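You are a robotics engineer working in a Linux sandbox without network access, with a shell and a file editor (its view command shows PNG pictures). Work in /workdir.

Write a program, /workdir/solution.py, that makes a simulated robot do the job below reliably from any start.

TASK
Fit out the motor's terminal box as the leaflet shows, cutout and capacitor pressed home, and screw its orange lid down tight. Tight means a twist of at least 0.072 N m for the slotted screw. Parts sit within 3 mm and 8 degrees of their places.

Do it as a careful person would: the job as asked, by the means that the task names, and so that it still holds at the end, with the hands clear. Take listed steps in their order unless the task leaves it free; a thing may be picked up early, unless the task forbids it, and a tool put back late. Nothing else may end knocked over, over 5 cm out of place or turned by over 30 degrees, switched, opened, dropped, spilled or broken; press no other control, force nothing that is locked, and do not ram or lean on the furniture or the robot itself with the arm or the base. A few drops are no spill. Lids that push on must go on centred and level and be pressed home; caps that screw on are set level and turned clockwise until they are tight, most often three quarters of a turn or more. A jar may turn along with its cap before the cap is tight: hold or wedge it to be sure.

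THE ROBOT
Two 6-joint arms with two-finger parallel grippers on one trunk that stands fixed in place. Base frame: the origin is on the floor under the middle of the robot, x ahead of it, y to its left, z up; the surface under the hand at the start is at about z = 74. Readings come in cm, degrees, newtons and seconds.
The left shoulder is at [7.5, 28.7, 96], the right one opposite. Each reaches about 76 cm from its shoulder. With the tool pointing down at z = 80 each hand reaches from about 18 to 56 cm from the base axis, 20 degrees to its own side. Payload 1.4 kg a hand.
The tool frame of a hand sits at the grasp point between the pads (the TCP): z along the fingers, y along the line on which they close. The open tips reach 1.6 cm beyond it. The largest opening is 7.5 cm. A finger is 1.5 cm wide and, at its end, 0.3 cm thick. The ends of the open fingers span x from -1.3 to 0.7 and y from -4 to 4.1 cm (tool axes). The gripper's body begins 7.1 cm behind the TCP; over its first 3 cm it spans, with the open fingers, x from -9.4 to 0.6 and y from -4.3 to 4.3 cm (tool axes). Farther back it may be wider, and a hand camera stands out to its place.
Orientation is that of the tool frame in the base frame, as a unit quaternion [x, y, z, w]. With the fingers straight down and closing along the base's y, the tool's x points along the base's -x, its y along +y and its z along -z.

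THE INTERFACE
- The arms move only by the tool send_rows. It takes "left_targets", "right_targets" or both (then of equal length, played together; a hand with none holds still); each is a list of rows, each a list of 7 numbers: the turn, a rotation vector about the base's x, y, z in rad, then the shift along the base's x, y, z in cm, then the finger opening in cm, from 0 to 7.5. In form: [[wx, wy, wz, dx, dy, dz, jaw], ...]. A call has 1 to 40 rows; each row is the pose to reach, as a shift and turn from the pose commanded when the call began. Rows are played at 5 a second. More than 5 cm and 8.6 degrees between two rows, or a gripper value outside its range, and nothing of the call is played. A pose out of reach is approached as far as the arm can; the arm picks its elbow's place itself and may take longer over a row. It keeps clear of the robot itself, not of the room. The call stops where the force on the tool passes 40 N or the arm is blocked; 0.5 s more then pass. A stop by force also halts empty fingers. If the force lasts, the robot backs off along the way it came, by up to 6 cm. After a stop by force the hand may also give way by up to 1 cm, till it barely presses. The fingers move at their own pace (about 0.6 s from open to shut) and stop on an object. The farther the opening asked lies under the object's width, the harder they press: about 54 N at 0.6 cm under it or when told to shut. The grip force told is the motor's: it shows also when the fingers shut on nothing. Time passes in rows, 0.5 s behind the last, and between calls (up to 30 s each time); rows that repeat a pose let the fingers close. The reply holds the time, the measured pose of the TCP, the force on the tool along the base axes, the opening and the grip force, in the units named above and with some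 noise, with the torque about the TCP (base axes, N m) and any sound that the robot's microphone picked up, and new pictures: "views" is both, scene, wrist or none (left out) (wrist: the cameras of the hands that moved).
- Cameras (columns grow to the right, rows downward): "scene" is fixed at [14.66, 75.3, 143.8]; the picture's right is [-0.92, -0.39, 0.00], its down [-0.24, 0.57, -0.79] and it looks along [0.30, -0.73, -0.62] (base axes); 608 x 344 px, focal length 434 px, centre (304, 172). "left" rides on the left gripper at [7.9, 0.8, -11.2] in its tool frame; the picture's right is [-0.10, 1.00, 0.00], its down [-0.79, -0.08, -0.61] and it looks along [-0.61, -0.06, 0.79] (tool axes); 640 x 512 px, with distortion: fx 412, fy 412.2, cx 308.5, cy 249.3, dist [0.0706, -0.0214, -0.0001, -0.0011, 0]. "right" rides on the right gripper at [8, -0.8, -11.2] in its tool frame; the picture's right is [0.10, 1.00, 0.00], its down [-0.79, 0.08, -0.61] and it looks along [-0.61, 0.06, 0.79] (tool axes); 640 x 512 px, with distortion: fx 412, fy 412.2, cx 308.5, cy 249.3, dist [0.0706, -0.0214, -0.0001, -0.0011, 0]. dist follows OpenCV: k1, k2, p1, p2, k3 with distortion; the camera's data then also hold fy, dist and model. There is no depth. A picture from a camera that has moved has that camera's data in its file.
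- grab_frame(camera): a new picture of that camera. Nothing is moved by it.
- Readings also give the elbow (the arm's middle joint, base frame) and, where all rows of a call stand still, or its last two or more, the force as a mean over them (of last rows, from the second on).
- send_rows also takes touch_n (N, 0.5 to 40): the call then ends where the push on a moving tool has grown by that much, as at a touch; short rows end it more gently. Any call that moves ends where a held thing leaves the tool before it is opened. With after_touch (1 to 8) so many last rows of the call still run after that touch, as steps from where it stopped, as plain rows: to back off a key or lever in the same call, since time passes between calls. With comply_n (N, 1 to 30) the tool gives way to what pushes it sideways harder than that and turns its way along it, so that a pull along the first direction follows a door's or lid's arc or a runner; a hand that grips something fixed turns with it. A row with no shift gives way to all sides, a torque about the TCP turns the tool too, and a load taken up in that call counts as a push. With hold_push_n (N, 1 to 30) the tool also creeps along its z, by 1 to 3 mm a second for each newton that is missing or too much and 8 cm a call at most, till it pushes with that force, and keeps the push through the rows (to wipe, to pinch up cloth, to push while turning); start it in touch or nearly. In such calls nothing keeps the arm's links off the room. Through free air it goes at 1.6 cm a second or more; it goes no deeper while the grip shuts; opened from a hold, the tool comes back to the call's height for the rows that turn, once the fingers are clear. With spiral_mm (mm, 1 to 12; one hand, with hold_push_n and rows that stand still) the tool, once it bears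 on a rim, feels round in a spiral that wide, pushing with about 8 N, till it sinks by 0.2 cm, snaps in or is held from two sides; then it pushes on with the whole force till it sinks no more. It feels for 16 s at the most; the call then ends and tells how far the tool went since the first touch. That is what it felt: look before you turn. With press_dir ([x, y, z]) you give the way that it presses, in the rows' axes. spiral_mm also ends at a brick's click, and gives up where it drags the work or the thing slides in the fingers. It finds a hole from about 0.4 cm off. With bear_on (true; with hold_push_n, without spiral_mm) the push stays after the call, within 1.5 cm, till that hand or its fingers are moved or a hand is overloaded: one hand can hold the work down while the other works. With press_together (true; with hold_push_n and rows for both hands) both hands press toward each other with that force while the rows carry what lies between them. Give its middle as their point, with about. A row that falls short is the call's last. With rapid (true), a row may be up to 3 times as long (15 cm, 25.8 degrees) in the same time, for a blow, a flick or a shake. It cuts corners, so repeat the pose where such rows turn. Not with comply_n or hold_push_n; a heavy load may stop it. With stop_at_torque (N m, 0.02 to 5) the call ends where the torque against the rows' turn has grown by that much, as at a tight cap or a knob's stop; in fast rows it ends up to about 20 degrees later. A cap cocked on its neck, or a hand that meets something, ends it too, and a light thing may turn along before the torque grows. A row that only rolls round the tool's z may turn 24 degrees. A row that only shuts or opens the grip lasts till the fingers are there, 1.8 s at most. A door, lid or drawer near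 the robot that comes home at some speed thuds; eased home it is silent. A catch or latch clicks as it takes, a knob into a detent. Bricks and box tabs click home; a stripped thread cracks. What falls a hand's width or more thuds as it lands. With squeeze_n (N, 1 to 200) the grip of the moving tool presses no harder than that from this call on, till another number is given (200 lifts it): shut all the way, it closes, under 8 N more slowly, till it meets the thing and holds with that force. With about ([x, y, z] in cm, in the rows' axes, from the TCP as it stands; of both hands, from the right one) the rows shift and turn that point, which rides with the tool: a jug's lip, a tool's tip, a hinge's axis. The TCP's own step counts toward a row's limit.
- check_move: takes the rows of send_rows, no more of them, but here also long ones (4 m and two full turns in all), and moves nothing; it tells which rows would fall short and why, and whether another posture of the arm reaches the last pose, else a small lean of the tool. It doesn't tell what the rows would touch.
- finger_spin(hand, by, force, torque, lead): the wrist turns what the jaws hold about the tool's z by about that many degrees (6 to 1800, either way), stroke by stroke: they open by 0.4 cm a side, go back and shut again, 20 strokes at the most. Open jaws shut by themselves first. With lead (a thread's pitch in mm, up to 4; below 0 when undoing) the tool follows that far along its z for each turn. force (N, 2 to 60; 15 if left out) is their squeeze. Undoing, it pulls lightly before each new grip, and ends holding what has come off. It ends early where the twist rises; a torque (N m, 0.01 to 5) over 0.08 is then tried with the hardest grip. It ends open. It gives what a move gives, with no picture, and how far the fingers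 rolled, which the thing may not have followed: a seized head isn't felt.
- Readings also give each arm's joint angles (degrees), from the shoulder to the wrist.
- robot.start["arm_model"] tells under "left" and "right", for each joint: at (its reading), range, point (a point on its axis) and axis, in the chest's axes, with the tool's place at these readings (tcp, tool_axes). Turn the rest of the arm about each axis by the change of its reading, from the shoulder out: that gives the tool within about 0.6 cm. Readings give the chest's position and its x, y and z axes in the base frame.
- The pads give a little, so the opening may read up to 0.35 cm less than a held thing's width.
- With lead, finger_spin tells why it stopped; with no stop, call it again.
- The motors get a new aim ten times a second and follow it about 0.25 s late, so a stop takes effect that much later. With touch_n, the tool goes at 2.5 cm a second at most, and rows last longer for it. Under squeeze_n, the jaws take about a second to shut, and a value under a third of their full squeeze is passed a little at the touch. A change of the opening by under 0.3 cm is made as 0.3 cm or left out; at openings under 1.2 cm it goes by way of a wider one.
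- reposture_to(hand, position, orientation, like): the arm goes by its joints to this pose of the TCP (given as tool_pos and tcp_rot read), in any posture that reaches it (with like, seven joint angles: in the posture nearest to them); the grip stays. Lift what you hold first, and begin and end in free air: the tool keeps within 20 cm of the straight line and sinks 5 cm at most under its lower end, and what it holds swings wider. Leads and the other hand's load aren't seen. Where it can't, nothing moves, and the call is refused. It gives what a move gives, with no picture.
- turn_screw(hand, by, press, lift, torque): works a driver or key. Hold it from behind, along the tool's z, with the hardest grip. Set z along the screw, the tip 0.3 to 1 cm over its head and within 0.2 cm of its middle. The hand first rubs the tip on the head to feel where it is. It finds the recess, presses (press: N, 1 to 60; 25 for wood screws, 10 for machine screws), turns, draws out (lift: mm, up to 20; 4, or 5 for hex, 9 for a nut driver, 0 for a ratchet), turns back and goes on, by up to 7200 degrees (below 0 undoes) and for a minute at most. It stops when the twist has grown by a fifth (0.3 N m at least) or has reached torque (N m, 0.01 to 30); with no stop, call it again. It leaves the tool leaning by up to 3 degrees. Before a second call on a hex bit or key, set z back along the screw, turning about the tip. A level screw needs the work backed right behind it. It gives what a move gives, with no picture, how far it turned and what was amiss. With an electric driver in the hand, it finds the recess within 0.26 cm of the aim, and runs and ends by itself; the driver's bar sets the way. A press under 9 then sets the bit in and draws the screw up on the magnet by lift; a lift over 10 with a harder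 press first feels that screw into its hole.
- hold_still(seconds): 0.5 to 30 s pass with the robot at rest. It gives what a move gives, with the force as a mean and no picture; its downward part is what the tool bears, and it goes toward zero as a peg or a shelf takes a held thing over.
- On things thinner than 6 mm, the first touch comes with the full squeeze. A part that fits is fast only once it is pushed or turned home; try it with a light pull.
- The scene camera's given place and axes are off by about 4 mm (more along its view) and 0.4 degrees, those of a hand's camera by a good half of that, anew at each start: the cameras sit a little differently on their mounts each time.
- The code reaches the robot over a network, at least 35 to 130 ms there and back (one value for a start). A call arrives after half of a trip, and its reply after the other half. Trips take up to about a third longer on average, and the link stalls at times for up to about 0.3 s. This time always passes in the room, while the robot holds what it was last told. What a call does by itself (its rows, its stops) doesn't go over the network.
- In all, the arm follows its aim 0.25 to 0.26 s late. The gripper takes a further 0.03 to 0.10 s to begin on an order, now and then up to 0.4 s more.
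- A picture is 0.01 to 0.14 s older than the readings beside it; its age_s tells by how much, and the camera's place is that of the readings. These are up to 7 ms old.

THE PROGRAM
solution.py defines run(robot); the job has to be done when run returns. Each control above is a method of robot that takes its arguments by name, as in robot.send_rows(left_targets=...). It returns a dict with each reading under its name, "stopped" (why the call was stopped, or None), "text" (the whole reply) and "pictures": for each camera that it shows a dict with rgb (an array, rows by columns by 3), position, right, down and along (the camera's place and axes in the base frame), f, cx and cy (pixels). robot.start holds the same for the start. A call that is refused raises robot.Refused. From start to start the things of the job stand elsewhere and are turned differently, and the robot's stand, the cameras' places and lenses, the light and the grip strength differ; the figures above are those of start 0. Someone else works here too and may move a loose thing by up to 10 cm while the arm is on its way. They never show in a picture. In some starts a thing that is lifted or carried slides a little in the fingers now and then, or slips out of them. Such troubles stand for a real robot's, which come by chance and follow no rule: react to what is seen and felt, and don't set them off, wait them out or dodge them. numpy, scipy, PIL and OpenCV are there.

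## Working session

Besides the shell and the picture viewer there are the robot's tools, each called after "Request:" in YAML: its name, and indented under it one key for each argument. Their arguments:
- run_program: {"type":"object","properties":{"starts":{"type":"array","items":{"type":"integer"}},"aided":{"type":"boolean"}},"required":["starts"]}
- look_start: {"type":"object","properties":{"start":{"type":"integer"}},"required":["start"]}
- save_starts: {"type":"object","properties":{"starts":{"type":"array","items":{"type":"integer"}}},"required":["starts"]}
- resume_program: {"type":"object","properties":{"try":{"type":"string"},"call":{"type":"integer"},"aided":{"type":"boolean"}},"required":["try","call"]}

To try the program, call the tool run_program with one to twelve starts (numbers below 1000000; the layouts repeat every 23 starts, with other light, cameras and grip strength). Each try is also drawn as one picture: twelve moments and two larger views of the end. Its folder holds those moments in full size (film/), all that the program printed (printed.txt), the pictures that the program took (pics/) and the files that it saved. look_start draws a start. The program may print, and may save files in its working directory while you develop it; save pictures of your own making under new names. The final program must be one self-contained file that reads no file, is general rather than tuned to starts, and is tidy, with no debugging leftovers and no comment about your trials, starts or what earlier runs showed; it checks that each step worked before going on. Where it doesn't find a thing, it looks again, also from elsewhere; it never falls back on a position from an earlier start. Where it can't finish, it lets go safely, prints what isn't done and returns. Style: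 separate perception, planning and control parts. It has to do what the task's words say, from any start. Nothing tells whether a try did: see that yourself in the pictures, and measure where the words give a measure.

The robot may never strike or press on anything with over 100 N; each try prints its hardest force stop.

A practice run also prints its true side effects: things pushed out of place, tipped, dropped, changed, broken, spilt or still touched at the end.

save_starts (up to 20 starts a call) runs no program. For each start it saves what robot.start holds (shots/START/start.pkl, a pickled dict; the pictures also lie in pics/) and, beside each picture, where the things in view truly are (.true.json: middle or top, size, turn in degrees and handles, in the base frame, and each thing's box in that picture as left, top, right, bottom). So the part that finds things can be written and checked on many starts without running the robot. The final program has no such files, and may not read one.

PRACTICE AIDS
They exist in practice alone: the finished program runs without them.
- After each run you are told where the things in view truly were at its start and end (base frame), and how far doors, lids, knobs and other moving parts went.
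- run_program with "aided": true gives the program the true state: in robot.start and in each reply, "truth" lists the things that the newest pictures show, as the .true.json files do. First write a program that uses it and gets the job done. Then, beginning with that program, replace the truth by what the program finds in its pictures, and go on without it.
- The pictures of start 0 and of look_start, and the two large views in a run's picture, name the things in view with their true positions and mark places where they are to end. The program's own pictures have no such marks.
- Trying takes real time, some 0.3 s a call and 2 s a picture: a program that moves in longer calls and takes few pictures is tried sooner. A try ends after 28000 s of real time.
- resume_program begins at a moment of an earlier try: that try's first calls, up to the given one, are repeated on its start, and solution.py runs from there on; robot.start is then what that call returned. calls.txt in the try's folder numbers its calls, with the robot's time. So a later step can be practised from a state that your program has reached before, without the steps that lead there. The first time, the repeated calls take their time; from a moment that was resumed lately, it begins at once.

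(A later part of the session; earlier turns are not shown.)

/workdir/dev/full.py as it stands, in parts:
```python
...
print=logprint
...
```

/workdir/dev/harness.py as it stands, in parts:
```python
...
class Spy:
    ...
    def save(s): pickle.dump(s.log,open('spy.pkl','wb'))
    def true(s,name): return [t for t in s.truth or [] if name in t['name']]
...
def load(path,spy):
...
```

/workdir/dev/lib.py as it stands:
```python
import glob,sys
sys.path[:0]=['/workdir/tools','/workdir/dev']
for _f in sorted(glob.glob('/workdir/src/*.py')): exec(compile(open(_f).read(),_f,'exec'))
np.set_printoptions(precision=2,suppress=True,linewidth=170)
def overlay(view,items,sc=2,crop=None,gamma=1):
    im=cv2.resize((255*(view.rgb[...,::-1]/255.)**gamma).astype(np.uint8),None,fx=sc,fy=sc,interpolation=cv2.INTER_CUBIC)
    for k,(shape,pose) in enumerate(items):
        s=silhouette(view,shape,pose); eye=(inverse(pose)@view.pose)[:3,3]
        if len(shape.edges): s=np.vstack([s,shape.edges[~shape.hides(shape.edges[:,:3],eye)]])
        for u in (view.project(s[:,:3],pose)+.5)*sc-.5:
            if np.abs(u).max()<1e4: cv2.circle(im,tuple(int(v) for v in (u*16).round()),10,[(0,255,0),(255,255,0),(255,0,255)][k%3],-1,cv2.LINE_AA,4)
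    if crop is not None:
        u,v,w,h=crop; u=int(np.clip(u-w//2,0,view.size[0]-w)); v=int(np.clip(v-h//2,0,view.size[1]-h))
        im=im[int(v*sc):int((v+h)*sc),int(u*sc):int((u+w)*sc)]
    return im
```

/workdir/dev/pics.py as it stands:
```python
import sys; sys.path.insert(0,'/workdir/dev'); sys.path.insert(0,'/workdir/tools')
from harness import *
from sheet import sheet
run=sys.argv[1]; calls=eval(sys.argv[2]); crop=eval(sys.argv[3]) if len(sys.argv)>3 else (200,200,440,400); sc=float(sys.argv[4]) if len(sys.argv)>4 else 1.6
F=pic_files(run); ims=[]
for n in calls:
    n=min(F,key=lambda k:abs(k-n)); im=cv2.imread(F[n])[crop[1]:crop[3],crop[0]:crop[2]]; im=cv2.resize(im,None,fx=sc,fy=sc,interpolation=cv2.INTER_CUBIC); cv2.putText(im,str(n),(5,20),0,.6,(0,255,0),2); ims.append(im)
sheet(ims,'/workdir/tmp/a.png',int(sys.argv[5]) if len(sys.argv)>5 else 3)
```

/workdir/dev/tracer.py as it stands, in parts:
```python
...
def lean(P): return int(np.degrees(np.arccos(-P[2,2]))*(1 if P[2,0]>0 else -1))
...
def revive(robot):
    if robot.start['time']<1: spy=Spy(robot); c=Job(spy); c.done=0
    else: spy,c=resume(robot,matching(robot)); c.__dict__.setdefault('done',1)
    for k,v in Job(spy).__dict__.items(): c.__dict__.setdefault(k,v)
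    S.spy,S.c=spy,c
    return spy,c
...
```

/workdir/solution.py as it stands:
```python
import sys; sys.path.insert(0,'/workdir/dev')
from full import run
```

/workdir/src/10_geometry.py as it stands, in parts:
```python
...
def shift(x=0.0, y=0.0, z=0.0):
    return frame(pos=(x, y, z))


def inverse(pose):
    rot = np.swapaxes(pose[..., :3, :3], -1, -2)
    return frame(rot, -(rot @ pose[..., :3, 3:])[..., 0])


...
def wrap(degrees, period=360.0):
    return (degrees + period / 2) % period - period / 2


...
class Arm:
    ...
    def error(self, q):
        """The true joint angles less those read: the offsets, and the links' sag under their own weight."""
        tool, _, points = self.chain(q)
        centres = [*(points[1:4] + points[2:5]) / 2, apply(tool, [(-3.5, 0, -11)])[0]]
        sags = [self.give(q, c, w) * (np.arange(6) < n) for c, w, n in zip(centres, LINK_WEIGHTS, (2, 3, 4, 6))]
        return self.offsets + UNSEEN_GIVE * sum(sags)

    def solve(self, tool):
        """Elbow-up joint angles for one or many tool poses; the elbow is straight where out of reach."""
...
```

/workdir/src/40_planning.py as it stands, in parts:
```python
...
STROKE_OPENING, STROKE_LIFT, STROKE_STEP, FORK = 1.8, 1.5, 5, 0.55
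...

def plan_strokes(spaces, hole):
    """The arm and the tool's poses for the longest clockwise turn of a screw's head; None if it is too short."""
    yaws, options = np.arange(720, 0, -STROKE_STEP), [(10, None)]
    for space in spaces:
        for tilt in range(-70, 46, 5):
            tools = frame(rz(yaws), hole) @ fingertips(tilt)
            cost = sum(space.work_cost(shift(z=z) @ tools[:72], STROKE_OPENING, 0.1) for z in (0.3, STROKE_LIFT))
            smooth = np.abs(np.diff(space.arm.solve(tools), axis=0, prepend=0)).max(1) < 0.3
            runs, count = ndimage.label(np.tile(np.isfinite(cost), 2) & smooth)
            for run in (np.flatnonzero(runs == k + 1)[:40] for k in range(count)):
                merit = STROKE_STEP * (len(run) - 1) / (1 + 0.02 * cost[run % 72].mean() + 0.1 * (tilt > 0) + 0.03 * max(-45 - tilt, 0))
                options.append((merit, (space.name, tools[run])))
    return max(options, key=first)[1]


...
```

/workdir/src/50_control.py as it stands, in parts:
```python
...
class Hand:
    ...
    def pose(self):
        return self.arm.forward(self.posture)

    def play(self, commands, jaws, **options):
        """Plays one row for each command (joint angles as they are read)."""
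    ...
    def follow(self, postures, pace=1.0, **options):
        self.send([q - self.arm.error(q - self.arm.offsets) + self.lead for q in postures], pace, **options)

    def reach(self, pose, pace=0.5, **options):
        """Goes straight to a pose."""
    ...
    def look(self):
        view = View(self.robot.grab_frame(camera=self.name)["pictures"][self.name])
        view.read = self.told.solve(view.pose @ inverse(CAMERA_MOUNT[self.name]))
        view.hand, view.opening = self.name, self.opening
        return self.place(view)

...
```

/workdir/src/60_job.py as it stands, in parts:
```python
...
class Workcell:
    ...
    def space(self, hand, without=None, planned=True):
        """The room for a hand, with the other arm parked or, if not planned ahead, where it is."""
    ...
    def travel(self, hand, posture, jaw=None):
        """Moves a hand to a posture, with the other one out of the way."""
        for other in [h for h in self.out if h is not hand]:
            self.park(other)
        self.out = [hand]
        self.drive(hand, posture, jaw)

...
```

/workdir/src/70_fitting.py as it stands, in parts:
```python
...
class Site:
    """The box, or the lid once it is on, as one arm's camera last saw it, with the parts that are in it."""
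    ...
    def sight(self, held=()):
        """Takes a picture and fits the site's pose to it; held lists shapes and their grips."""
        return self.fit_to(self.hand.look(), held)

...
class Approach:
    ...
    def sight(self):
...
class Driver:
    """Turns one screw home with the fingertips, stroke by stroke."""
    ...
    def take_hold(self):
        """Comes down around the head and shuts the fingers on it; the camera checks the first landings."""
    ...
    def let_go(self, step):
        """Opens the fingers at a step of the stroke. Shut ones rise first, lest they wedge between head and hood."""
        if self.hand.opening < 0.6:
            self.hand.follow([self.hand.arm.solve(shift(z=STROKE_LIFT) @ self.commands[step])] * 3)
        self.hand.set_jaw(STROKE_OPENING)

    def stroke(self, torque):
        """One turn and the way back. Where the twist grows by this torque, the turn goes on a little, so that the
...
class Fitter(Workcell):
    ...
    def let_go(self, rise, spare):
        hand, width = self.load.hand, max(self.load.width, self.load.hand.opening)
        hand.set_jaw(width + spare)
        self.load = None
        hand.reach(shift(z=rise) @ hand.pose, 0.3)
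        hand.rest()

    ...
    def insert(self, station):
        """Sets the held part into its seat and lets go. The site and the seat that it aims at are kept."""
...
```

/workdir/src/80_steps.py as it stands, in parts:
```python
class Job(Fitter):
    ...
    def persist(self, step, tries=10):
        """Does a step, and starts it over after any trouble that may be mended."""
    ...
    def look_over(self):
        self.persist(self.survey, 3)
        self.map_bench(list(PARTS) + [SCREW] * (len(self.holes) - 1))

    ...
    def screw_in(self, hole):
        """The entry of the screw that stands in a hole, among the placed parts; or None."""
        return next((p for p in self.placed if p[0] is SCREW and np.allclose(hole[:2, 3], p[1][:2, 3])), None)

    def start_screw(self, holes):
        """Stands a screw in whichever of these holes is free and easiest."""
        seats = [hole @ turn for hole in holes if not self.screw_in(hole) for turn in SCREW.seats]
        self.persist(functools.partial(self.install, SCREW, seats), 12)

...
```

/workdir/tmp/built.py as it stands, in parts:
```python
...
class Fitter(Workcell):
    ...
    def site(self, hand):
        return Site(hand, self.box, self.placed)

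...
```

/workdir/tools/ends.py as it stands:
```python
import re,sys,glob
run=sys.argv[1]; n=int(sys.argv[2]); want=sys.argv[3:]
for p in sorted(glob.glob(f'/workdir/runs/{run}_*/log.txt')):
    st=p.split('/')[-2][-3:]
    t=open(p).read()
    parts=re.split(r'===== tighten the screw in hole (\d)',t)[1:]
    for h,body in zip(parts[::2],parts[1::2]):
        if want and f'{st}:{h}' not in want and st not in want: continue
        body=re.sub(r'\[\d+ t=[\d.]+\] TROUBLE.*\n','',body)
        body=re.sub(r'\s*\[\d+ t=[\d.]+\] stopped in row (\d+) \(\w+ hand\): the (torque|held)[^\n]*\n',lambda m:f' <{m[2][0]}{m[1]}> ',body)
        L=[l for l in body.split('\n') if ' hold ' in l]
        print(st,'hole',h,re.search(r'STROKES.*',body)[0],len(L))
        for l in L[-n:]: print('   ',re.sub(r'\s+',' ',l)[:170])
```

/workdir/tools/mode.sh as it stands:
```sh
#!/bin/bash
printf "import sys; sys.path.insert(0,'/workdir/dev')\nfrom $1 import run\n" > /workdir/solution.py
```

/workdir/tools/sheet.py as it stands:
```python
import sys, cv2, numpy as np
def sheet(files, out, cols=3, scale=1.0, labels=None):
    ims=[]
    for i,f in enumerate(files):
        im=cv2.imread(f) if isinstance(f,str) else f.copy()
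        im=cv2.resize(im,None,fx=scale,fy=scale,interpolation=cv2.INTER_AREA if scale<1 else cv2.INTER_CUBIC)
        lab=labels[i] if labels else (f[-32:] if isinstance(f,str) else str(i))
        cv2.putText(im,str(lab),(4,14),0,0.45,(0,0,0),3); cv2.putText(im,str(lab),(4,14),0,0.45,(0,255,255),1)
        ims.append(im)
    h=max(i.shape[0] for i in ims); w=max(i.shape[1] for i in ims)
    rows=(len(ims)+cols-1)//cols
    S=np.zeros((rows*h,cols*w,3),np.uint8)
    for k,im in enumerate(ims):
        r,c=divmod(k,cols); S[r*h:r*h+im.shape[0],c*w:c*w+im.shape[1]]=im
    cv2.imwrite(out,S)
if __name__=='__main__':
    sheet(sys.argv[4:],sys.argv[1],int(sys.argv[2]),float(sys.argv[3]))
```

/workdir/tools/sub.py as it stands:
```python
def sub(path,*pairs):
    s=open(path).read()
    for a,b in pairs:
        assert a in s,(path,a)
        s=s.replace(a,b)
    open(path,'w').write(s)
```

```bash
cd /workdir; python tools/ends.py 091 50 199:2 | cut -c1-110; grep -n "^FINGER\|^TIP_Z\|^HEAD\|^SCREW_\|^SHANK\|^HEAD_" -A2 src/*.py | head -40
```

```text
199 hole 2 STROKES ('left', 165, -45) 44
     1068 hold [-0.03 0.1 0.13] 0.76 0.790.12 -> (160, False, True) [(-0.1, -84), (0.4, -77), (0.4, 17)]
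     1076 hold [-0.11 -0.01 0.14] 0.76 0.790.12 -> (160, False, True) [(-0.1, -84), (0.3, 126), (0.4, 17)]
     1084 hold [0.01 0.14 0.1 ] 0.76 0.850.12 -> (160, False, True) [(-0.1, -84), (0.3, -36), (0.4, 17)]
     1092 hold [-0.11 -0. 0.18] 0.76 0.790.12 -> (160, False, True) [(-0.1, -84), (0.3, 176), (0.4, 17)]
     1099 hold [-0.11 -0.01 0.17] 0.76 0.790.12 -> (160, False, True) [(-0.1, -84), (0.3, 176), (0.4, 17)]
     1106 hold [-0.12 -0.04 0.17] 0.78 0.790.12 -> (160, False, True) [(-0.1, -84), (0.3, 176), (0.4, 17)]
     1113 hold [-0.11 -0.01 0.16] 0.76 0.790.12 -> (160, False, True) [(-0.1, -84), (0.3, 176), (0.4, 17)]
     1120 hold [-0.08 0.02 0.17] 0.76 0.790.12 -> (160, False, True) [(-0.1, -84), (0.3, 176), (0.4, 17)]
     1127 hold [-0.1 0. 0.15] 0.76 0.790.12 -> (160, False, True) [(-0.1, -84), (0.3, 176), (0.4, 17)]
     1135 hold [0. 0.14 0.18] 0.76 0.820.12 -> (160, False, True) [(-0.1, -84), (0.1, -41), (0.4, 17)]
     1142 hold [0.01 0.17 0.16] 0.76 0.820.12 -> (160, False, True) [(-0.1, -84), (0.1, -41), (0.4, 17)]
     1149 hold [0. 0.15 0.14] 0.76 0.820.12 -> (160, False, True) [(-0.1, -84), (0.1, -41), (0.4, 17)]
     1156 hold [-0.01 0.11 0.15] 0.76 0.820.12 -> (160, False, True) [(-0.1, -84), (0.1, -41), (0.4, 17)]
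     1163 hold [0.01 0.15 0.18] 0.76 0.820.12 -> (160, False, True) [(-0.1, -84), (0.1, -41), (0.4, 17)]
     1170 hold [0.02 0.19 0.2 ] 0.76 0.82 <h8> 0.12 -> (0, False, False) [(-0.1, -84), (0.1, -41), (0.4, 17)]
     1178 hold [-0.05 0.04 0.18] 0.76 0.79 <h7> 0.075 -> (0, False, False) [(-0.1, -83), (-0.1, -85), (0.4, 17
     1186 hold [-0.11 -0.01 0.14] 0.76 0.79 <t2> 0.075 -> (0, True, True) [(-0.1, -83), (-0.1, -85), (0.4, 17)
     1194 hold [-0.09 -0. 0.17] 0.76 0.82 <t2> 0.075 -> (0, True, True) [(-0.1, -83), (-0.1, -82), (0.4, 17)]
     1202 hold [-0.04 0.04 0.13] 0.73 0.77 <t5> <h5> 0.075 -> (0, False, False) [(-0.1, -83), (-0.1, -80), (0.
     1212 hold [-0.04 0.05 0.17] 0.73 0.78 <t5> <h5> 0.075 -> (0, False, False) [(-0.1, -83), (-0.1, -80), (0.
     1222 hold [0.01 0.08 0.15] 0.73 0.76 <t4> <h4> 0.075 -> (0, False, False) [(-0.1, -83), (-0.1, -79), (0.4
     1232 hold [-0.01 0.11 0.16] 0.7 0.78 <t3> <h1> Trying again: stopped in row 1 (left hand): the held thing
     1248 hold [-0.08 -0.02 0.16] 0.76 0.77 <t7> <h5> 0.12 -> (0, False, False) [(-0.1, -83), (-0.1, -78), (0.
     1258 hold [-0.07 0.02 0.12] 0.76 0.78 <t2> 0.075 -> (0, True, True) [(-0.1, -83), (-0.1, -84), (0.4, 17)]
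     1266 hold [-0.03 0.07 0.15] 0.76 0.80 <t2> 0.075 -> (0, True, True) [(-0.1, -83), (-0.1, -82), (0.4, 17)]
     1274 hold [-0.03 0.04 0.17] 0.73 0.81 <t5> <h5> 0.075 -> (0, False, False) [(-0.1, -83), (-0.1, -78), (0.
     1284 hold [-0.12 0.01 0.15] 0.76 0.80 <t2> 0.075 -> (0, True, True) [(-0.1, -83), (-0.1, -80), (0.4, 17)]
     1292 hold [-0.01 0.05 0.18] 0.73 0.78 <t4> <h4> 0.075 -> (0, False, False) [(-0.1, -83), (-0.1, -77), (0.
     1307 hold [-0.07 0.04 0.1 ] 0.76 0.75 <t5> <h3> 0.075 -> (0, False, False) [(-0.1, -83), (-0.1, -82), (0.
     1317 hold [-0.1 0. 0.14] 0.76 0.79 <t6> <h3> 0.075 -> (0, False, False) [(-0.1, -83), (-0.1, -81), (0.4, 
     1327 hold [0.01 0.14 0.19] 0.73 0.79 <h2> 0.075 -> (0, False, False) [(-0.1, -83), (-0.1, -84), (0.4, 17)
     1335 hold [-0.08 0.03 0.11] 0.76 0.78 <t5> 0.075 -> (20, True, True) [(-0.1, -83), (-0.1, -78), (0.4, 17)
     1343 hold [0.02 0.14 0.14] 0.76 0.80 <t5> <h3> 0.075 -> (0, False, False) [(-0.1, -83), (-0.1, -84), (0.4
     1353 hold [-0.08 0.03 0.15] 0.76 0.80 <t2> 0.075 -> (0, True, True) [(-0.1, -83), (-0.1, -83), (0.4, 17)]
     1361 hold [-0.04 0.11 0.16] 0.7 0.76 <t4> <h3> 0.075 -> (0, False, False) [(-0.1, -83), (-0.1, -78), (0.4
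     1371 hold [-0.03 0.08 0.16] 0.73 0.79 <t4> <h3> 0.075 -> (0, False, False) [(-0.1, -83), (-0.1, -78), (0.
     1381 hold [-0.08 0.04 0.2 ] 0.73 0.79 <t4> 0.075 -> (15, True, True) [(-0.1, -83), (-0.1, -78), (0.4, 17)
     1389 hold [0.03 0.12 0.21] 0.7 0.76 <t4> <h3> 0.075 -> (0, False, False) [(-0.1, -83), (-0.1, -79), (0.4,
     1399 hold [-0.02 0.06 0.13] 0.73 0.76 <t4> <h3> 0.075 -> (0, False, False) [(-0.1, -83), (-0.1, -79), (0.
     1409 hold [-0.03 0.04 0.16] 0.73 0.80 <t5> 0.075 -> (15, True, True) [(-0.1, -83), (-0.1, -79), (0.4, 17)
     1417 hold [0.02 0.1 0.17] 0.7 0.77 <t4> <h3> 0.075 -> (0, False, False) [(-0.1, -83), (-0.1, -79), (0.4, 
     1427 hold [0.02 0.1 0.19] 0.7 0.78 <t4> <h3> 0.075 -> (0, False, False) [(-0.1, -83), (-0.1, -78), (0.4, 
     1437 hold [-0.05 0.05 0.14] 0.76 0.79 <t5> 0.075 -> (20, True, True) [(-0.1, -83), (-0.1, -78), (0.4, 17)
     1445 hold [-0.02 0. 0.19] 0.76 0.83 <t2> 0.075 -> (0, True, True) [(-0.1, -83), (-0.1, -84), (0.4, 17)]
src/20_shapes.py:124:FINGER = np.array([(1.5, -0.52, 0.57, 0.25), (0.1, -1.85, 0.6, 0.49), (-1.3, -3.06, 0.6, 0.75), (-5.0, -5.7, 0.6, 2.3)])
src/20_shapes.py:125:FINGER_ROOT = np.array([FINGER[-1], (-7.1, -9.2, 0.7, 2.7)])
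src/20_shapes.py:126:TIP_Z, FULL_OPENING = FINGER[0, 0], 7.5
src/20_shapes.py-127-HEEL = 0.45  # how far a fingertip's solid back corner stands out from the one that is seen
src/20_shapes.py-128-CAMERA_MOUNT = {
--
src/20_shapes.py:189:HEAD_RADIUS, HEAD_HEIGHT, SHANK_RADIUS, SHANK_LENGTH = 0.4, 0.33, 0.24, 1.46
src/20_shapes.py-190-
src/20_shapes.py-191-
--
src/20_shapes.py:198:HEAD = Shape(screw_shape().solids[:1], [], 0.06)
--
src/25_parts.py:101:SCREW_TURN = 360 * (SCREW_STANDS - SCREW_SEATED) / THREAD_PITCH
src/25_parts.py:102:SCREW_LEDGES = {SHANK_LENGTH: (0.19, np.inf), SHANK_LENGTH - LID_PLATE: (0.1, 0.25), SCREW_STANDS: (-1.0, 0.15)}
src/25_parts.py-103-SEATINGS = {
src/25_parts.py-104-    BLOCK: Seating({1.1: ANY_MISS}, 0.5, 0.45, 3.2, push=6),
```

```bash
cd /workdir; cat dev/exp33.py; cat dev/short.py; ls -d runs/088* runs/089* runs/090*; grep -n "^STROKE" src/*.py; grep -n "def fingertips" -A10 src/40_planning.py; grep -n "def revive" -A14 dev/*.py
```

```text
from full import *
class Rig:
    def __init__(r,c,spy,k,hi,lo,zero):
        r.c,r.spy,r.zero=c,spy,zero; r.hand=hand=c.hands['left']; H=c.holes[k]
        c.placed=[e for e in c.placed if not (e[0] is SCREW and np.allclose(e[1][:2,3],H[:2,3]))]
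        r.hole=(c.box@H)[:3,3]; r.yaws=np.arange(hi,lo-.1,-2.); tools=frame(rz(r.yaws),r.hole)@fingertips(0)
        c.travel(hand,hand.arm.solve(shift(z=STROKE_LIFT+1)@tools[1]),STROKE_OPENING)
        site=Site(c,hand); site.sight(); d=Driver(site,inverse(c.box)@tools); d.commands=site.pose@d.tools; d.take_hold(); d.let_go(0); r.C=d.commands.copy()
    def D(r):
        r.hand.look(); s=sorted(r.spy.true('slotted'),key=lambda s:np.linalg.norm(np.array(s['centre'])-r.hole)); return int(wrap(r.zero-s[0]['yaw']))
    def grip(r,way):
        hand=r.hand; K=r.C[::way]; hand.follow(hand.arm.solve(shift(z=STROKE_LIFT)@np.array([hand.pose,K[len(K)//2]]))); hand.dip(K[0],STROKE_LIFT,-0.15); hand.set_jaw(0)
        return hand.arm.solve(shift(z=-0.15)@K)
    def go(r,way,lim=None,n=99):
        hand=r.hand; P=r.grip(way)[:n]; why=''
        try: hand.play([q-hand.arm.error(q-hand.arm.offsets) for q in P[1:]],[0]*(len(P)-1),**({'stop_at_torque':lim} if lim else {}))
        except Stopped as s: why='/'+str(s)[15:17].strip()+('T' if 'torque' in str(s) else 'L')
        hand.set_jaw(STROKE_OPENING); r.last=r.D(); say(f'{"+" if way>0 else "-"}{lim or ""}{why}:{r.last}',end=' ')
def run(robot):
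    Spy.cap=1e9
    try:
        spy,c=revive(robot); hand=c.hands['left']
        r=Rig(c,spy,0,275,215,210); say('D',r.D())
        for _ in range(4):
            r.go(-1,None,20)
            if r.last<28: break
        say()
        for rep in range(4):
            for lim in (0.05,0.07,0.09,0.11): r.go(1,lim)
            for _ in range(4): r.go(1)
            say()
        for lim in (0.05,0.07,0.09,0.11): r.go(-1,lim)
        say()
        r.grip(1); hand.set_jaw(STROKE_OPENING)
        for tq in (0.072,0.1,0.2):
            rep=spy.finger_spin(hand='left',by=30,force=60,torque=tq,lead=0.8); hand.take(rep); say(tq,note(rep)[:300]); hand.anchor(); hand.jaw=hand.opening; say(r.D())
        hand.set_jaw(STROKE_OPENING); hand.reach(shift(z=3)@hand.pose)
        H=c.holes[1]; hole=(c.box@H)[:3,3]; c.placed=[e for e in c.placed if not (e[0] is SCREW and np.allclose(e[1][:2,3],H[:2,3]))]
        plan=plan_strokes([c.space(hand)],hole); c.travel(hand,hand.arm.solve(shift(z=STROKE_LIFT+1)@plan[1][0]),STROKE_OPENING)
        d=Driver(Site(c,hand),inverse(c.box)@plan[1]); d.site.sight(); d.commands=d.site.pose@d.tools
        for _ in range(16):
            t,tight=d.stroke()
            if t<5*len(plan[1])-30: break
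        hand.reach(shift(z=1.5)@hand.pose)
        r=Rig(c,spy,1,110,86,-57-90); say('screw 1 D',r.D())
        for _ in range(16): r.go(1)
        say()
        for _ in range(12):
            r.go(-1)
            if r.last<-20: break
        say()
        for lim in (0.03,0.05,0.07,0.09,0.11): r.go(1,lim); r.go(1,lim)
    except Exception: say(traceback.format_exc(limit=-3))
    spy.save()
from full import *
def few(self, degrees):
    self.site.sight(); self.commands = self.site.pose @ self.tools
    for _ in range(3): self.stroke(TIGHT_TORQUE)
    return True
Driver.tighten=few
_hh=lib.head_height
lib.head_height=lambda *a:(_hh(*a),0.0)[1]
Spy.cap=2900
runs/088_start187
runs/089_start187
runs/090_start187
src/40_planning.py:8:STROKE_OPENING, STROKE_LIFT, STROKE_STEP, FORK = 1.8, 1.5, 5, 0.55
650:def fingertips(tilt):
651-    """The pose of a leaning tool whose fingertips rest on the origin, with their pads' lowest part above it."""
652-    rot = DOWN @ ry(tilt)
653-    corners = np.array([(x, 0, z) for z, *edges, _ in FINGER[:2] for x in edges]) @ rot.T
654-    along = np.interp(tilt, (-45, -20, -8, 0, 8, 20, 43), (0.57, 0.4, 0.2, 0, -0.3, -0.5, -0.8))
655-    pad = rot @ (along, 0, np.interp(tilt, (20, 43), (TIP_Z, 1.2)))
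656-    return frame(rot, (-pad[0], 0, -corners[:, 2].min()))
657-
658-
659-def plan_press(spaces, top, newtons, opening, yaws):
660-    """The arm and the tool's pose for pressing on a pose's origin; None if there is none. At a yaw of zero the
dev/tracer.py:32:def revive(robot):
dev/tracer.py-33-    if robot.start['time']<1: spy=Spy(robot); c=Job(spy); c.done=0
dev/tracer.py-34-    else: spy,c=resume(robot,matching(robot)); c.__dict__.setdefault('done',1)
dev/tracer.py-35-    for k,v in Job(spy).__dict__.items(): c.__dict__.setdefault(k,v)
dev/tracer.py-36-    S.spy,S.c=spy,c
dev/tracer.py-37-    return spy,c
dev/tracer.py-38-def truth(part):
dev/tracer.py-39-    m=[t for t in [*getattr(S.c,'truth',[]),*S.spy.all.values()] if 'motor' in t['name']][-1]; B=frame(rz(m['yaw']+90),[*m['centre'][:2],88.6])@shift(0,.9,0)
dev/tracer.py-40-    return [(*apply(inverse(B),[t['centre']])[0].round(1).tolist(),t['tilt'],wrap(t['yaw']-m['yaw'])) for t in S.spy.true(KEY[part]) if t['centre'][2]>80]
dev/tracer.py-41-_truth=truth
dev/tracer.py-42-def truth(part):
dev/tracer.py-43-    try: return _truth(part)
dev/tracer.py-44-    except IndexError: return []
```

```bash
cd /workdir; cat > dev/exp34.py <<'EOF'
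from full import *
def run(robot):
    Spy.cap=2600
    try:
        spy,c=revive(robot)
        c.look_over(); c.truth=list(spy.all.values())
        k=0 if 3<abs(c.box[1,3]-0.9)<7 else 1
        c.persist(c.cover)
        H=c.holes[k]; c.start_screw([H]); screw=c.screw_in(H); c.placed=[e for e in c.placed if e is not screw]
        hole=(c.box@H)[:3,3]
        plan=plan_strokes([c.space(h) for h in c.usable],hole); hand=c.hands[plan[0]]
        c.travel(hand,hand.arm.solve(shift(z=STROKE_LIFT+1)@plan[1][0]),STROKE_OPENING)
        def yaw(look=True):
            if look: hand.look()
            s=[s for s in spy.true('slotted') if np.linalg.norm(np.array(s['centre'])-hole)<2]
            return s[0]['yaw'] if s else np.nan
        zero=yaw()
        def D(look=True): return f'{wrap(zero-yaw(look)):.0f}'
        d=Driver(Site(c,hand),inverse(c.box)@plan[1]); d.site.sight(); d.commands=d.site.pose@d.tools
        for _ in range(60):
            t,res,held=d.stroke(1.6*TIGHT_TORQUE)
            if res or not held: break
        say(k,plan[0],5*len(plan[1]),lean(plan[1][0]),'call',spy.n,'D',D())
        def trial(kind):
            d.sure=0; d.take_hold(); out=[D(False),f'g{D()}']; o=hand.opening
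            P=hand.arm.solve(shift(z=-d.press)@d.commands); tag=''
            def reached(): return int(np.argmin(np.linalg.norm(P-hand.posture,axis=1)))
            try:
                if kind=='A':
                    try: hand.follow([*P[1:9],P[8]],stop_at_torque=TIGHT_TORQUE)
                    except Stopped as s: tag=f't{reached()}'
                    out.append(f's{D()}'); f=reached()
                    if hand.opening>0.6: hand.follow(P[f:f+6])
                elif kind=='B': hand.follow(P[1:5])
                elif kind=='C': hand.follow(P[1:3])
                elif kind=='E':
                    Q=[q-hand.arm.error(q-hand.arm.offsets) for q in P[1:8]]
                    hand.play(Q,[0,0,0]+[STROKE_OPENING]*4)
            except Stopped: tag+='L'
            o2=hand.opening
            if kind!='E': out.append(f'e{D()}')
            step=reached()
            if kind!='E' or tag: d.let_go(step)
            out.append(f'o{D()}')
            hand.follow(hand.arm.solve(shift(z=STROKE_LIFT)@d.commands[[step,*range(step,-1,-1)]]))
            say(f'{kind}{tag} {100*o:.0f}/{100*o2:.0f}',*out,end=' | ')
        for press in (0.25,0.55):
            d.press=press; say('press',press)
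            for rep in range(2):
                for kind in 'ABACAE':
                    try: trial(kind)
                    except Trouble as e: say('trouble',e)
                say()
        hand.reach(shift(z=3)@hand.pose)
    except Exception: say(traceback.format_exc(limit=-3))
    spy.save()
EOF
tools/mode.sh exp34; cd dev; python -c "
import os; os.chdir('/tmp'); import sys; sys.path.insert(0,'/workdir/dev'); import exp34; print('ok')"
```

```text
ok
```

Request:
run_program:
  starts: [199,205,207,208]
  aided: true

```text
start 199: the program ran to its end; ended at 969 s after 559 calls; force stops 0; side effects: none; picture: runs/092_start199/film.png
truly, at the start (base frame, cm): terminal block middle [38.5, 4.1, 74.7], turned -163.0 degrees; cable grommet middle [36.3, -21.7, 74.9], turned -35.0 degrees; hooded box lid middle [48.7, -30.4, 75.7], turned 70.0 degrees; thermal cutout middle [45.4, 31.3, 74.9], turned 167.0 degrees; run capacitor middle [48.4, 23.8, 75.5], turned 89.0 degrees; slotted screw middle [38.6, 17.3, 74.4], turned 5.0 degrees; slotted screw middle [39.5, -3.4, 74.3], turned 166.0 degrees; slotted screw middle [37.8, -8.3, 74.3], turned 160.0 degrees; slotted screw middle [29.9, -2.8, 74.3], turned 136.0 degrees; open pump motor middle [50.5, -0.9, 81.3], turned -90.0 degrees; flat screwdriver middle [60.0, 23.2, 85.3], turned -86.0 degrees; blue wound pole middle [40.1, -45.0, 76.8], turned 0.0 degrees; blue wound pole middle [47.1, -45.0, 76.8], turned 0.0 degrees; cross screwdriver middle [57.7, -45.5, 84.8], turned -107.0 degrees
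truly, at the end (base frame, cm): terminal block middle [38.5, 4.1, 74.7], turned -163.0 degrees; cable grommet middle [36.3, -21.7, 74.9], turned -35.0 degrees; hooded box lid middle [50.5, 0.0, 89.9], turned 90.0 degrees; thermal cutout middle [45.4, 31.3, 74.9], turned 167.0 degrees; run capacitor middle [48.4, 23.8, 75.5], turned 89.0 degrees; slotted screw middle [46.2, 5.5, 88.5], turned 159.0 degrees; open pump motor middle [50.5, -0.9, 81.3], turned -90.0 degrees; flat screwdriver middle [60.0, 23.2, 85.3], turned -86.0 degrees; leaflet middle [74.4, -10.3, 87.3], turned -100.0 degrees; blue wound pole middle [40.1, -45.0, 76.8], turned 0.0 degrees; yellow wound pole middle [40.1, -52.0, 76.8], turned 0.0 degrees; red wound pole middle [40.1, -59.0, 76.8], turned 0.0 degrees; blue wound pole middle [47.1, -45.0, 76.8], turned 0.0 degrees; yellow wound pole middle [47.1, -52.0, 76.8], turned 0.0 degrees; red wound pole middle [47.1, -59.0, 76.8], turned 0.0 degrees; cross screwdriver middle [57.7, -45.5, 84.8], turned -107.0 degrees
1 left 165 -45 call 281 D 10
press 0.25
At0L 73/0 10 g10 s14 e14 o14 | BL 73/0 14 g14 e16 o16 | At0L 73/0 16 g16 s17 e18 o18 | CL 73/0 18 g18 e18 o18 | At1L 73/0 18 g18 s18 e18 o18 | E 73/179 18 g18 o18 | 
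At0L 73/0 18 g18 s18 e18 o18 | BL 73/0 18 g18 e19 o19 | At0L 73/0 19 g19 s19 e19 o19 | C 73/73 19 g19 e19 o19 | At1L 73/0 19 g19 s19 e19 o19 | E 73/179 19 g19 o19 | 
press 0.55
At0L 73/0 19 g19 s19 e20 o20 | BL 73/0 20 g20 e20 o20 | At1L 73/0 20 g20 s26 e26 o26 | C 73/73 26 g26 e29 o29 | At2L 76/0 29 g29 s29 e29 o29 | E 73/182 29 g29 o27 | 
At2L 73/0 27 g27 s27 e27 o27 | B 76/70 27 g27 e27 o27 | At2L 73/0 27 g27 s27 e27 o27 | C 73/73 27 g27 e27 o27 | At3 62/0 27 g27 s27 e27 o27 | E 76/182 27 g27 o27 |

start 205: the program ran to its end; ended at 1288 s after 681 calls; force stops 0; side effects: none; picture: runs/092_start205/film.png
truly, at the start (base frame, cm): terminal block middle [35.3, -4.7, 74.7], turned 57.0 degrees; cable grommet middle [60.9, -0.5, 74.9], turned -66.0 degrees; hooded box lid middle [53.5, -24.4, 75.7], turned 87.0 degrees; thermal cutout middle [44.0, 25.9, 74.9], turned -80.0 degrees; run capacitor middle [36.7, 2.8, 75.5], turned -24.0 degrees; slotted screw middle [50.6, 20.2, 74.3], turned 167.0 degrees; slotted screw middle [48.7, -13.8, 74.4], turned 91.0 degrees; slotted screw middle [35.9, -10.8, 74.3], turned 177.0 degrees; slotted screw middle [52.6, -9.1, 74.4], turned 43.0 degrees; open pump motor middle [50.5, 4.1, 81.3], turned -90.0 degrees; blue wound pole middle [40.1, -40.0, 76.8], turned 0.0 degrees; blue wound pole middle [47.1, -40.0, 76.8], turned 0.0 degrees; cross screwdriver middle [57.7, -40.5, 84.8], turned -107.0 degrees; yellow wound pole middle [40.1, -47.0, 76.8], turned 0.0 degrees; flat screwdriver middle [60.0, 28.2, 85.3], turned -86.0 degrees; yellow wound pole middle [47.1, -47.0, 76.8], turned 0.0 degrees
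truly, at the end (base frame, cm): terminal block middle [35.3, -4.7, 74.7], turned 57.0 degrees; cable grommet middle [60.9, -0.5, 74.9], turned -66.0 degrees; hooded box lid middle [50.5, 5.0, 89.9], turned -91.0 degrees; run capacitor middle [36.7, 2.8, 75.5], turned -24.0 degrees; slotted screw middle [46.2, -0.5, 88.5], turned -97.0 degrees; slotted screw middle [35.9, -10.8, 74.3], turned 177.0 degrees; open pump motor middle [50.5, 4.1, 81.3], turned -90.0 degrees; flat screwdriver middle [60.0, 28.2, 85.3], turned -86.0 degrees; leaflet middle [80.0, 2.8, 87.3], turned -106.0 degrees; cross screwdriver middle [57.7, -40.5, 84.8], turned -107.0 degrees; blue wound pole middle [47.1, -40.0, 76.8], turned 0.0 degrees; blue wound pole middle [40.1, -40.0, 76.8], turned 0.0 degrees
0 right 160 -45 call 415 D 13
press 0.25
At0 76/76 13 g13 s14 e15 o15 | B 76/70 15 g15 e15 o15 | At0 76/76 15 g15 s15 e15 o15 | C 76/76 15 g15 e16 o16 | At0 76/67 16 g16 s16 e16 o16 | E 73/182 16 g16 o16 | 
At0L 73/0 16 g16 s16 e16 o16 | B 76/70 16 g16 e17 o17 | At0 76/70 17 g17 s17 e17 o17 | C 73/73 17 g17 e17 o17 | At0L 76/0 17 g17 s17 e17 o17 | E 76/182 17 g17 o17 | 
press 0.55
At0 76/70 17 g17 s18 e18 o18 | B 76/73 18 g18 e18 o18 | At0L 76/0 18 g18 s18 e18 o18 | CL 70/0 18 g18 e18 o18 | At0L 70/0 18 g18 s18 e18 o18 | E 70/179 18 g18 o19 | 
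At0 76/73 19 g19 s22 e35 o35 | BL 70/0 35 g34 e34 o34 | At2L 76/0 34 g34 s35 e35 o35 | C 73/70 35 g35 e35 o35 | At2L 70/0 35 g34 s34 e34 o34 | E 76/182 34 g34 o34 |

start 207: the program ran to its end; ended at 987 s after 550 calls; force stops 0; side effects: none; picture: runs/092_start207/film.png
truly, at the start (base frame, cm): terminal block middle [41.1, 12.1, 74.7], turned 88.0 degrees; cable grommet middle [29.9, 19.4, 74.9], turned -162.0 degrees; hooded box lid middle [60.3, -17.2, 75.7], turned 174.0 degrees; thermal cutout middle [40.2, 34.3, 74.8], turned -170.0 degrees; run capacitor middle [31.5, 6.4, 75.5], turned 4.0 degrees; slotted screw middle [30.9, 28.5, 74.4], turned 167.0 degrees; slotted screw middle [38.1, -1.2, 74.4], turned -68.0 degrees; slotted screw middle [32.9, -10.1, 74.3], turned 148.0 degrees; slotted screw middle [37.0, -14.5, 74.3], turned 166.0 degrees; open pump motor middle [50.5, 9.1, 81.3], turned -90.0 degrees; blue wound pole middle [40.1, -35.0, 76.8], turned 0.0 degrees; blue wound pole middle [47.1, -35.0, 76.8], turned 0.0 degrees; cross screwdriver middle [57.7, -35.5, 84.8], turned -107.0 degrees; yellow wound pole middle [40.1, -42.0, 76.8], turned 0.0 degrees; yellow wound pole middle [47.1, -42.0, 76.8], turned 0.0 degrees; red wound pole middle [40.1, -49.0, 76.8], turned 0.0 degrees
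truly, at the end (base frame, cm): terminal block middle [41.1, 12.1, 74.7], turned 88.0 degrees; cable grommet middle [29.9, 19.4, 74.9], turned -162.0 degrees; hooded box lid middle [50.5, 10.0, 89.9], turned 90.0 degrees; thermal cutout middle [40.2, 34.3, 74.8], turned -170.0 degrees; run capacitor middle [31.5, 6.4, 75.5], turned 4.0 degrees; slotted screw middle [46.2, 15.5, 88.5], turned 166.0 degrees; open pump motor middle [50.5, 9.1, 81.3], turned -90.0 degrees; flat screwdriver middle [60.0, 33.2, 85.3], turned -86.0 degrees; red wound pole middle [40.1, -49.0, 76.8], turned 0.0 degrees; yellow wound pole middle [40.1, -42.0, 76.8], turned 0.0 degrees; blue wound pole middle [40.1, -35.0, 76.8], turned 0.0 degrees; leaflet middle [81.9, 0.1, 87.3], turned -87.0 degrees; red wound pole middle [47.1, -49.0, 76.8], turned 0.0 degrees; yellow wound pole middle [47.1, -42.0, 76.8], turned 0.0 degrees; blue wound pole middle [47.1, -35.0, 76.8], turned 0.0 degrees
1 left 180 -45 call 293 D 16
press 0.25
At0 76/74 16 g16 s16 e17 o17 | B 74/76 17 g17 e17 o17 | At0L 74/0 17 g17 s17 e17 o17 | C 74/74 17 g17 e18 o18 | At0 76/74 18 g18 s18 e18 o18 | E 74/182 18 g18 o18 | 
At0 76/74 18 g18 s18 e19 o19 | B 74/76 19 g19 e19 o19 | At0L 73/0 19 g19 s19 e19 o19 | C 74/76 19 g19 e20 o20 | At0L 74/0 20 g20 s20 e20 o20 | E 76/176 20 g20 o20 | 
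press 0.55
At0L 74/0 20 g20 s20 e20 o20 | B 74/74 20 g20 e31 o31 | At0 77/74 31 g31 s31 e35 o35 | C 76/76 35 g35 e37 o37 | At0 74/73 37 g37 s36 e37 o37 | E 76/176 37 g37 o38 | 
At0 76/72 38 g38 s36 e36 o36 | B 76/74 36 g36 e37 o37 | At5 72/0 37 g37 s37 e37 o37 | C 76/77 37 g37 e38 o38 | At0 74/74 38 g38 s38 e39 o39 | E 72/179 39 g39 o39 | 
Traceback (most recent call last):
  File "/workdir/src/50_control.py", line 97, in follow
    self.send([q - self.arm.error(q - self.arm.offsets) + self.lead for q in postures], pace, **options)
    ~~~~~~~~~^^^^^^^^^^^^^^^^^^^^^^^^^^^^^^^^^^^^^^^^^^^^^^^^^^^^^^^^^^^^^^^^^^^^^^^^^^^^^^^^^^^^^^^^^^^
  File "/workdir/src/50_control.py", line 91, in send
    self.play(rows[first : first + 20], [self.jaw] * len(rows[first : first + 20]), **options)
    ~~~~~~~~~^^^^^^^^^^^^^^^^^^^^^^^^^^^^^^^^^^^^^^^^^^^^^^^^^^^^^^^^^^^^^^^^^^^^^^^^^^^^^^^^^
  File "/workdir/src/50_control.py", line 67, in play
    raise Stopped(reason)
lib.Stopped: a pose was out of the left arm's reach

start 208: the program ran to its end; ended at 935 s after 533 calls; force stops 0; side effects: none; picture: runs/092_start208/film.png
truly, at the start (base frame, cm): terminal block middle [44.2, 11.0, 74.7], turned 164.0 degrees; cable grommet middle [33.9, 17.0, 74.9], turned -128.0 degrees; hooded box lid middle [55.5, -29.0, 75.7], turned -15.0 degrees; thermal cutout middle [41.8, 15.8, 74.9], turned 120.0 degrees; run capacitor middle [54.6, 12.2, 75.5], turned 17.0 degrees; slotted screw middle [40.0, -4.2, 74.3], turned 103.0 degrees; slotted screw middle [34.6, 3.1, 74.3], turned 158.0 degrees; slotted screw middle [30.1, -29.0, 74.4], turned 37.0 degrees; slotted screw middle [30.6, -12.5, 74.3], turned -106.0 degrees; open pump motor middle [50.5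, -5.9, 81.3], turned -90.0 degrees; flat screwdriver middle [60.0, 18.2, 85.3], turned -86.0 degrees
truly, at the end (base frame, cm): terminal block middle [44.2, 11.0, 74.7], turned 164.0 degrees; cable grommet middle [33.9, 17.0, 74.9], turned -128.0 degrees; hooded box lid middle [50.5, -5.0, 89.9], turned 89.0 degrees; thermal cutout middle [41.8, 15.8, 74.9], turned 120.0 degrees; run capacitor middle [54.6, 12.2, 75.5], turned 17.0 degrees; slotted screw middle [34.6, 3.1, 74.3], turned 158.0 degrees; slotted screw middle [46.2, -10.5, 88.5], turned 148.0 degrees; open pump motor middle [50.5, -5.9, 81.3], turned -90.0 degrees; flat screwdriver middle [60.0, 18.2, 85.3], turned -86.0 degrees; leaflet middle [81.5, 3.7, 87.3], turned -100.0 degrees; cross screwdriver middle [57.7, -50.5, 84.8], turned -107.0 degrees; blue wound pole middle [47.1, -50.0, 76.8], turned 0.0 degrees; blue wound pole middle [40.1, -50.0, 76.8], turned 0.0 degrees
0 right 180 -45 call 281 D 14
press 0.25
At0 76/71 14 g14 s14 e14 o14 | BL 70/0 14 g14 e14 o14 | At0 77/74 14 g14 s14 e14 o14 | C 76/76 14 g14 e14 o14 | At0 76/73 14 g14 s14 e14 o14 | E 76/176 14 g14 o14 | 
At0 76/64 14 g14 s14 e15 o15 | B 76/74 15 g15 e15 o15 | At0 76/73 15 g15 s15 e15 o15 | C 76/76 15 g15 e15 o15 | At0 76/73 15 g15 s15 e15 o15 | E 73/182 15 g15 o16 | 
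press 0.55
At0L 76/0 16 g16 s16 e16 o16 | B 76/74 16 g16 e16 o16 | At0 76/74 16 g16 s16 e17 o17 | C 74/74 17 g17 e17 o17 | At0 76/71 17 g17 s17 e17 o17 | E 76/175 17 g17 o17 | 
At0 76/73 17 g17 s17 e18 o18 | B 76/73 18 g18 e18 o18 | At0L 76/0 18 g18 s18 e18 o18 | C 76/76 18 g18 e18 o18 | At0 76/73 18 g18 s18 e19 o19 | E 70/181 19 g19 o19 |
```

```bash
cd /workdir; cat > tmp/ed2.py <<'EOF'
import sys; sys.path.insert(0,'tools')
from sub import sub
sub('src/40_planning.py',
('''def plan_strokes(spaces, hole):
    """The arm and the tool's poses for the longest clockwise turn of a screw's head; None if it is too short."""
''','''def plan_strokes(spaces, hole, enough):
    """The arm and the tool's poses for the longest clockwise turn of a screw's head, or for the easiest and most
    upright one of enough degrees; None if all are too short."""
'''),
('''            for run in (np.flatnonzero(runs == k + 1)[:40] for k in range(count)):
                merit = STROKE_STEP * (len(run) - 1) / (1 + 0.02 * cost[run % 72].mean() + 0.1 * (tilt > 0) + 0.03 * max(-45 - tilt, 0))
                options.append((merit, (space.name, tools[run])))
''','''            awkward = 1 + 0.003 * abs(tilt) + 0.1 * (tilt > 0) + 0.03 * max(-45 - tilt, 0)
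            for run in (np.flatnonzero(runs == k + 1) for k in range(count)):
                for part in np.lib.stride_tricks.sliding_window_view(run, min(len(run), enough // STROKE_STEP + 1)):
                    merit = STROKE_STEP * (len(part) - 1) / (awkward + 0.02 * cost[part % 72].mean())
                    options.append((merit, (space.name, tools[part])))
'''))
EOF
python tmp/ed2.py; cat > dev/t60.py <<'EOF'
from harness import *
import lib,sys,time
for st in sys.argv[1:]:
    c=load(f'/workdir/runs/091_start{st}/s9.ck',None); out=[]
    allp=c.placed
    for k in (0,3,1,2):
        H=c.holes[k]; c.placed=[e for e in allp if not (e[0] is SCREW and np.allclose(e[1][:2,3],H[:2,3]))]
        s=''
        for enough in (195,40):
            p=plan_strokes([c.space(h) for h in c.usable],(c.box@H)[:3,3],enough)
            s+=f' {p[0][0]}{5*len(p[1])-5}/{np.degrees(np.arccos(-p[1][0][2,2]))*np.sign(p[1][0][2,0]):.0f}' if p else ' none'
        out.append(s)
    print(st,c.box[:2,3].round(),'|'.join(out))
EOF
cd dev; time python t60.py 197 198 202 203 206 207 208; grep -h STROKES ../runs/091_start{197,198,202,203,206,207,208}/log.txt | cut -d' ' -f4- | tr '\n' ' '
```

```text
197 [50. -0.]  r160/-40 r40/-25| l40/-45 l40/-45| l165/-40 l40/-25| r55/-55 r40/-45
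198 [ 43. -29.]  r175/-40 r40/-25| r125/-5 r40/0| r95/0 r40/0| r115/0 r40/0
202 [45. 25.]  l145/-40 l40/0| l125/0 l40/0| l160/-40 l40/-25| l125/-5 l40/0
203 [56.  5.]  r130/-45 r40/-25| l45/-55 l40/-55| l155/-40 l40/-25| r45/-60 r40/-60
206 [ 42. -36.]  r185/-40 r40/-25| r125/-5 r40/-5| r115/-45 r40/0| r120/0 r40/0
207 [50. 10.]  r135/-45 r40/-25| l45/-20 l40/-20| l175/-40 l40/-25| l40/-25 l40/-25
208 [51. -5.]  r175/-40 r40/-25| l40/-50 l40/-50| l155/-40 l40/-25| r50/-40 r40/-35
('right', 165, -45) ('left', 45, -45) ('left', 170, -45) ('right', 60, -54) ('right', 180, -45) ('right', 130, -4) ('right', 110, -45) ('right', 120, 0) ('right', 120, 0) ('left', 150, -45) ('left', 130, -4) ('left', 165, -45) ('left', 130, -4) ('right', 135, -45) ('left', 50, -54) ('left', 160, -45) ('right', 50, -59) ('right', 50, -59) ('right', 50, -59) ('right', 50, -59) ('right', 50, -59) ('right', 40, -54) ('right', 190, -40) ('right', 130, -4) ('right', 120, -45) ('right', 125, 0) ('right', 140, -45) ('left', 50, -19) ('left', 180, -45) ('right', 50, -50) ('right', 180, -45) ('left', 40, -45) ('left', 160, -45) ('right', 55, -45) 
real	0m58.590s
user	0m57.907s
sys	0m0.210s
```

```bash
cd /workdir/dev; python pics.py 091_start203 "[1279,1284,1289,1295,1299,1303]" "(120,60,520,400)" 1.1 3
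```

```text
(no output)
```

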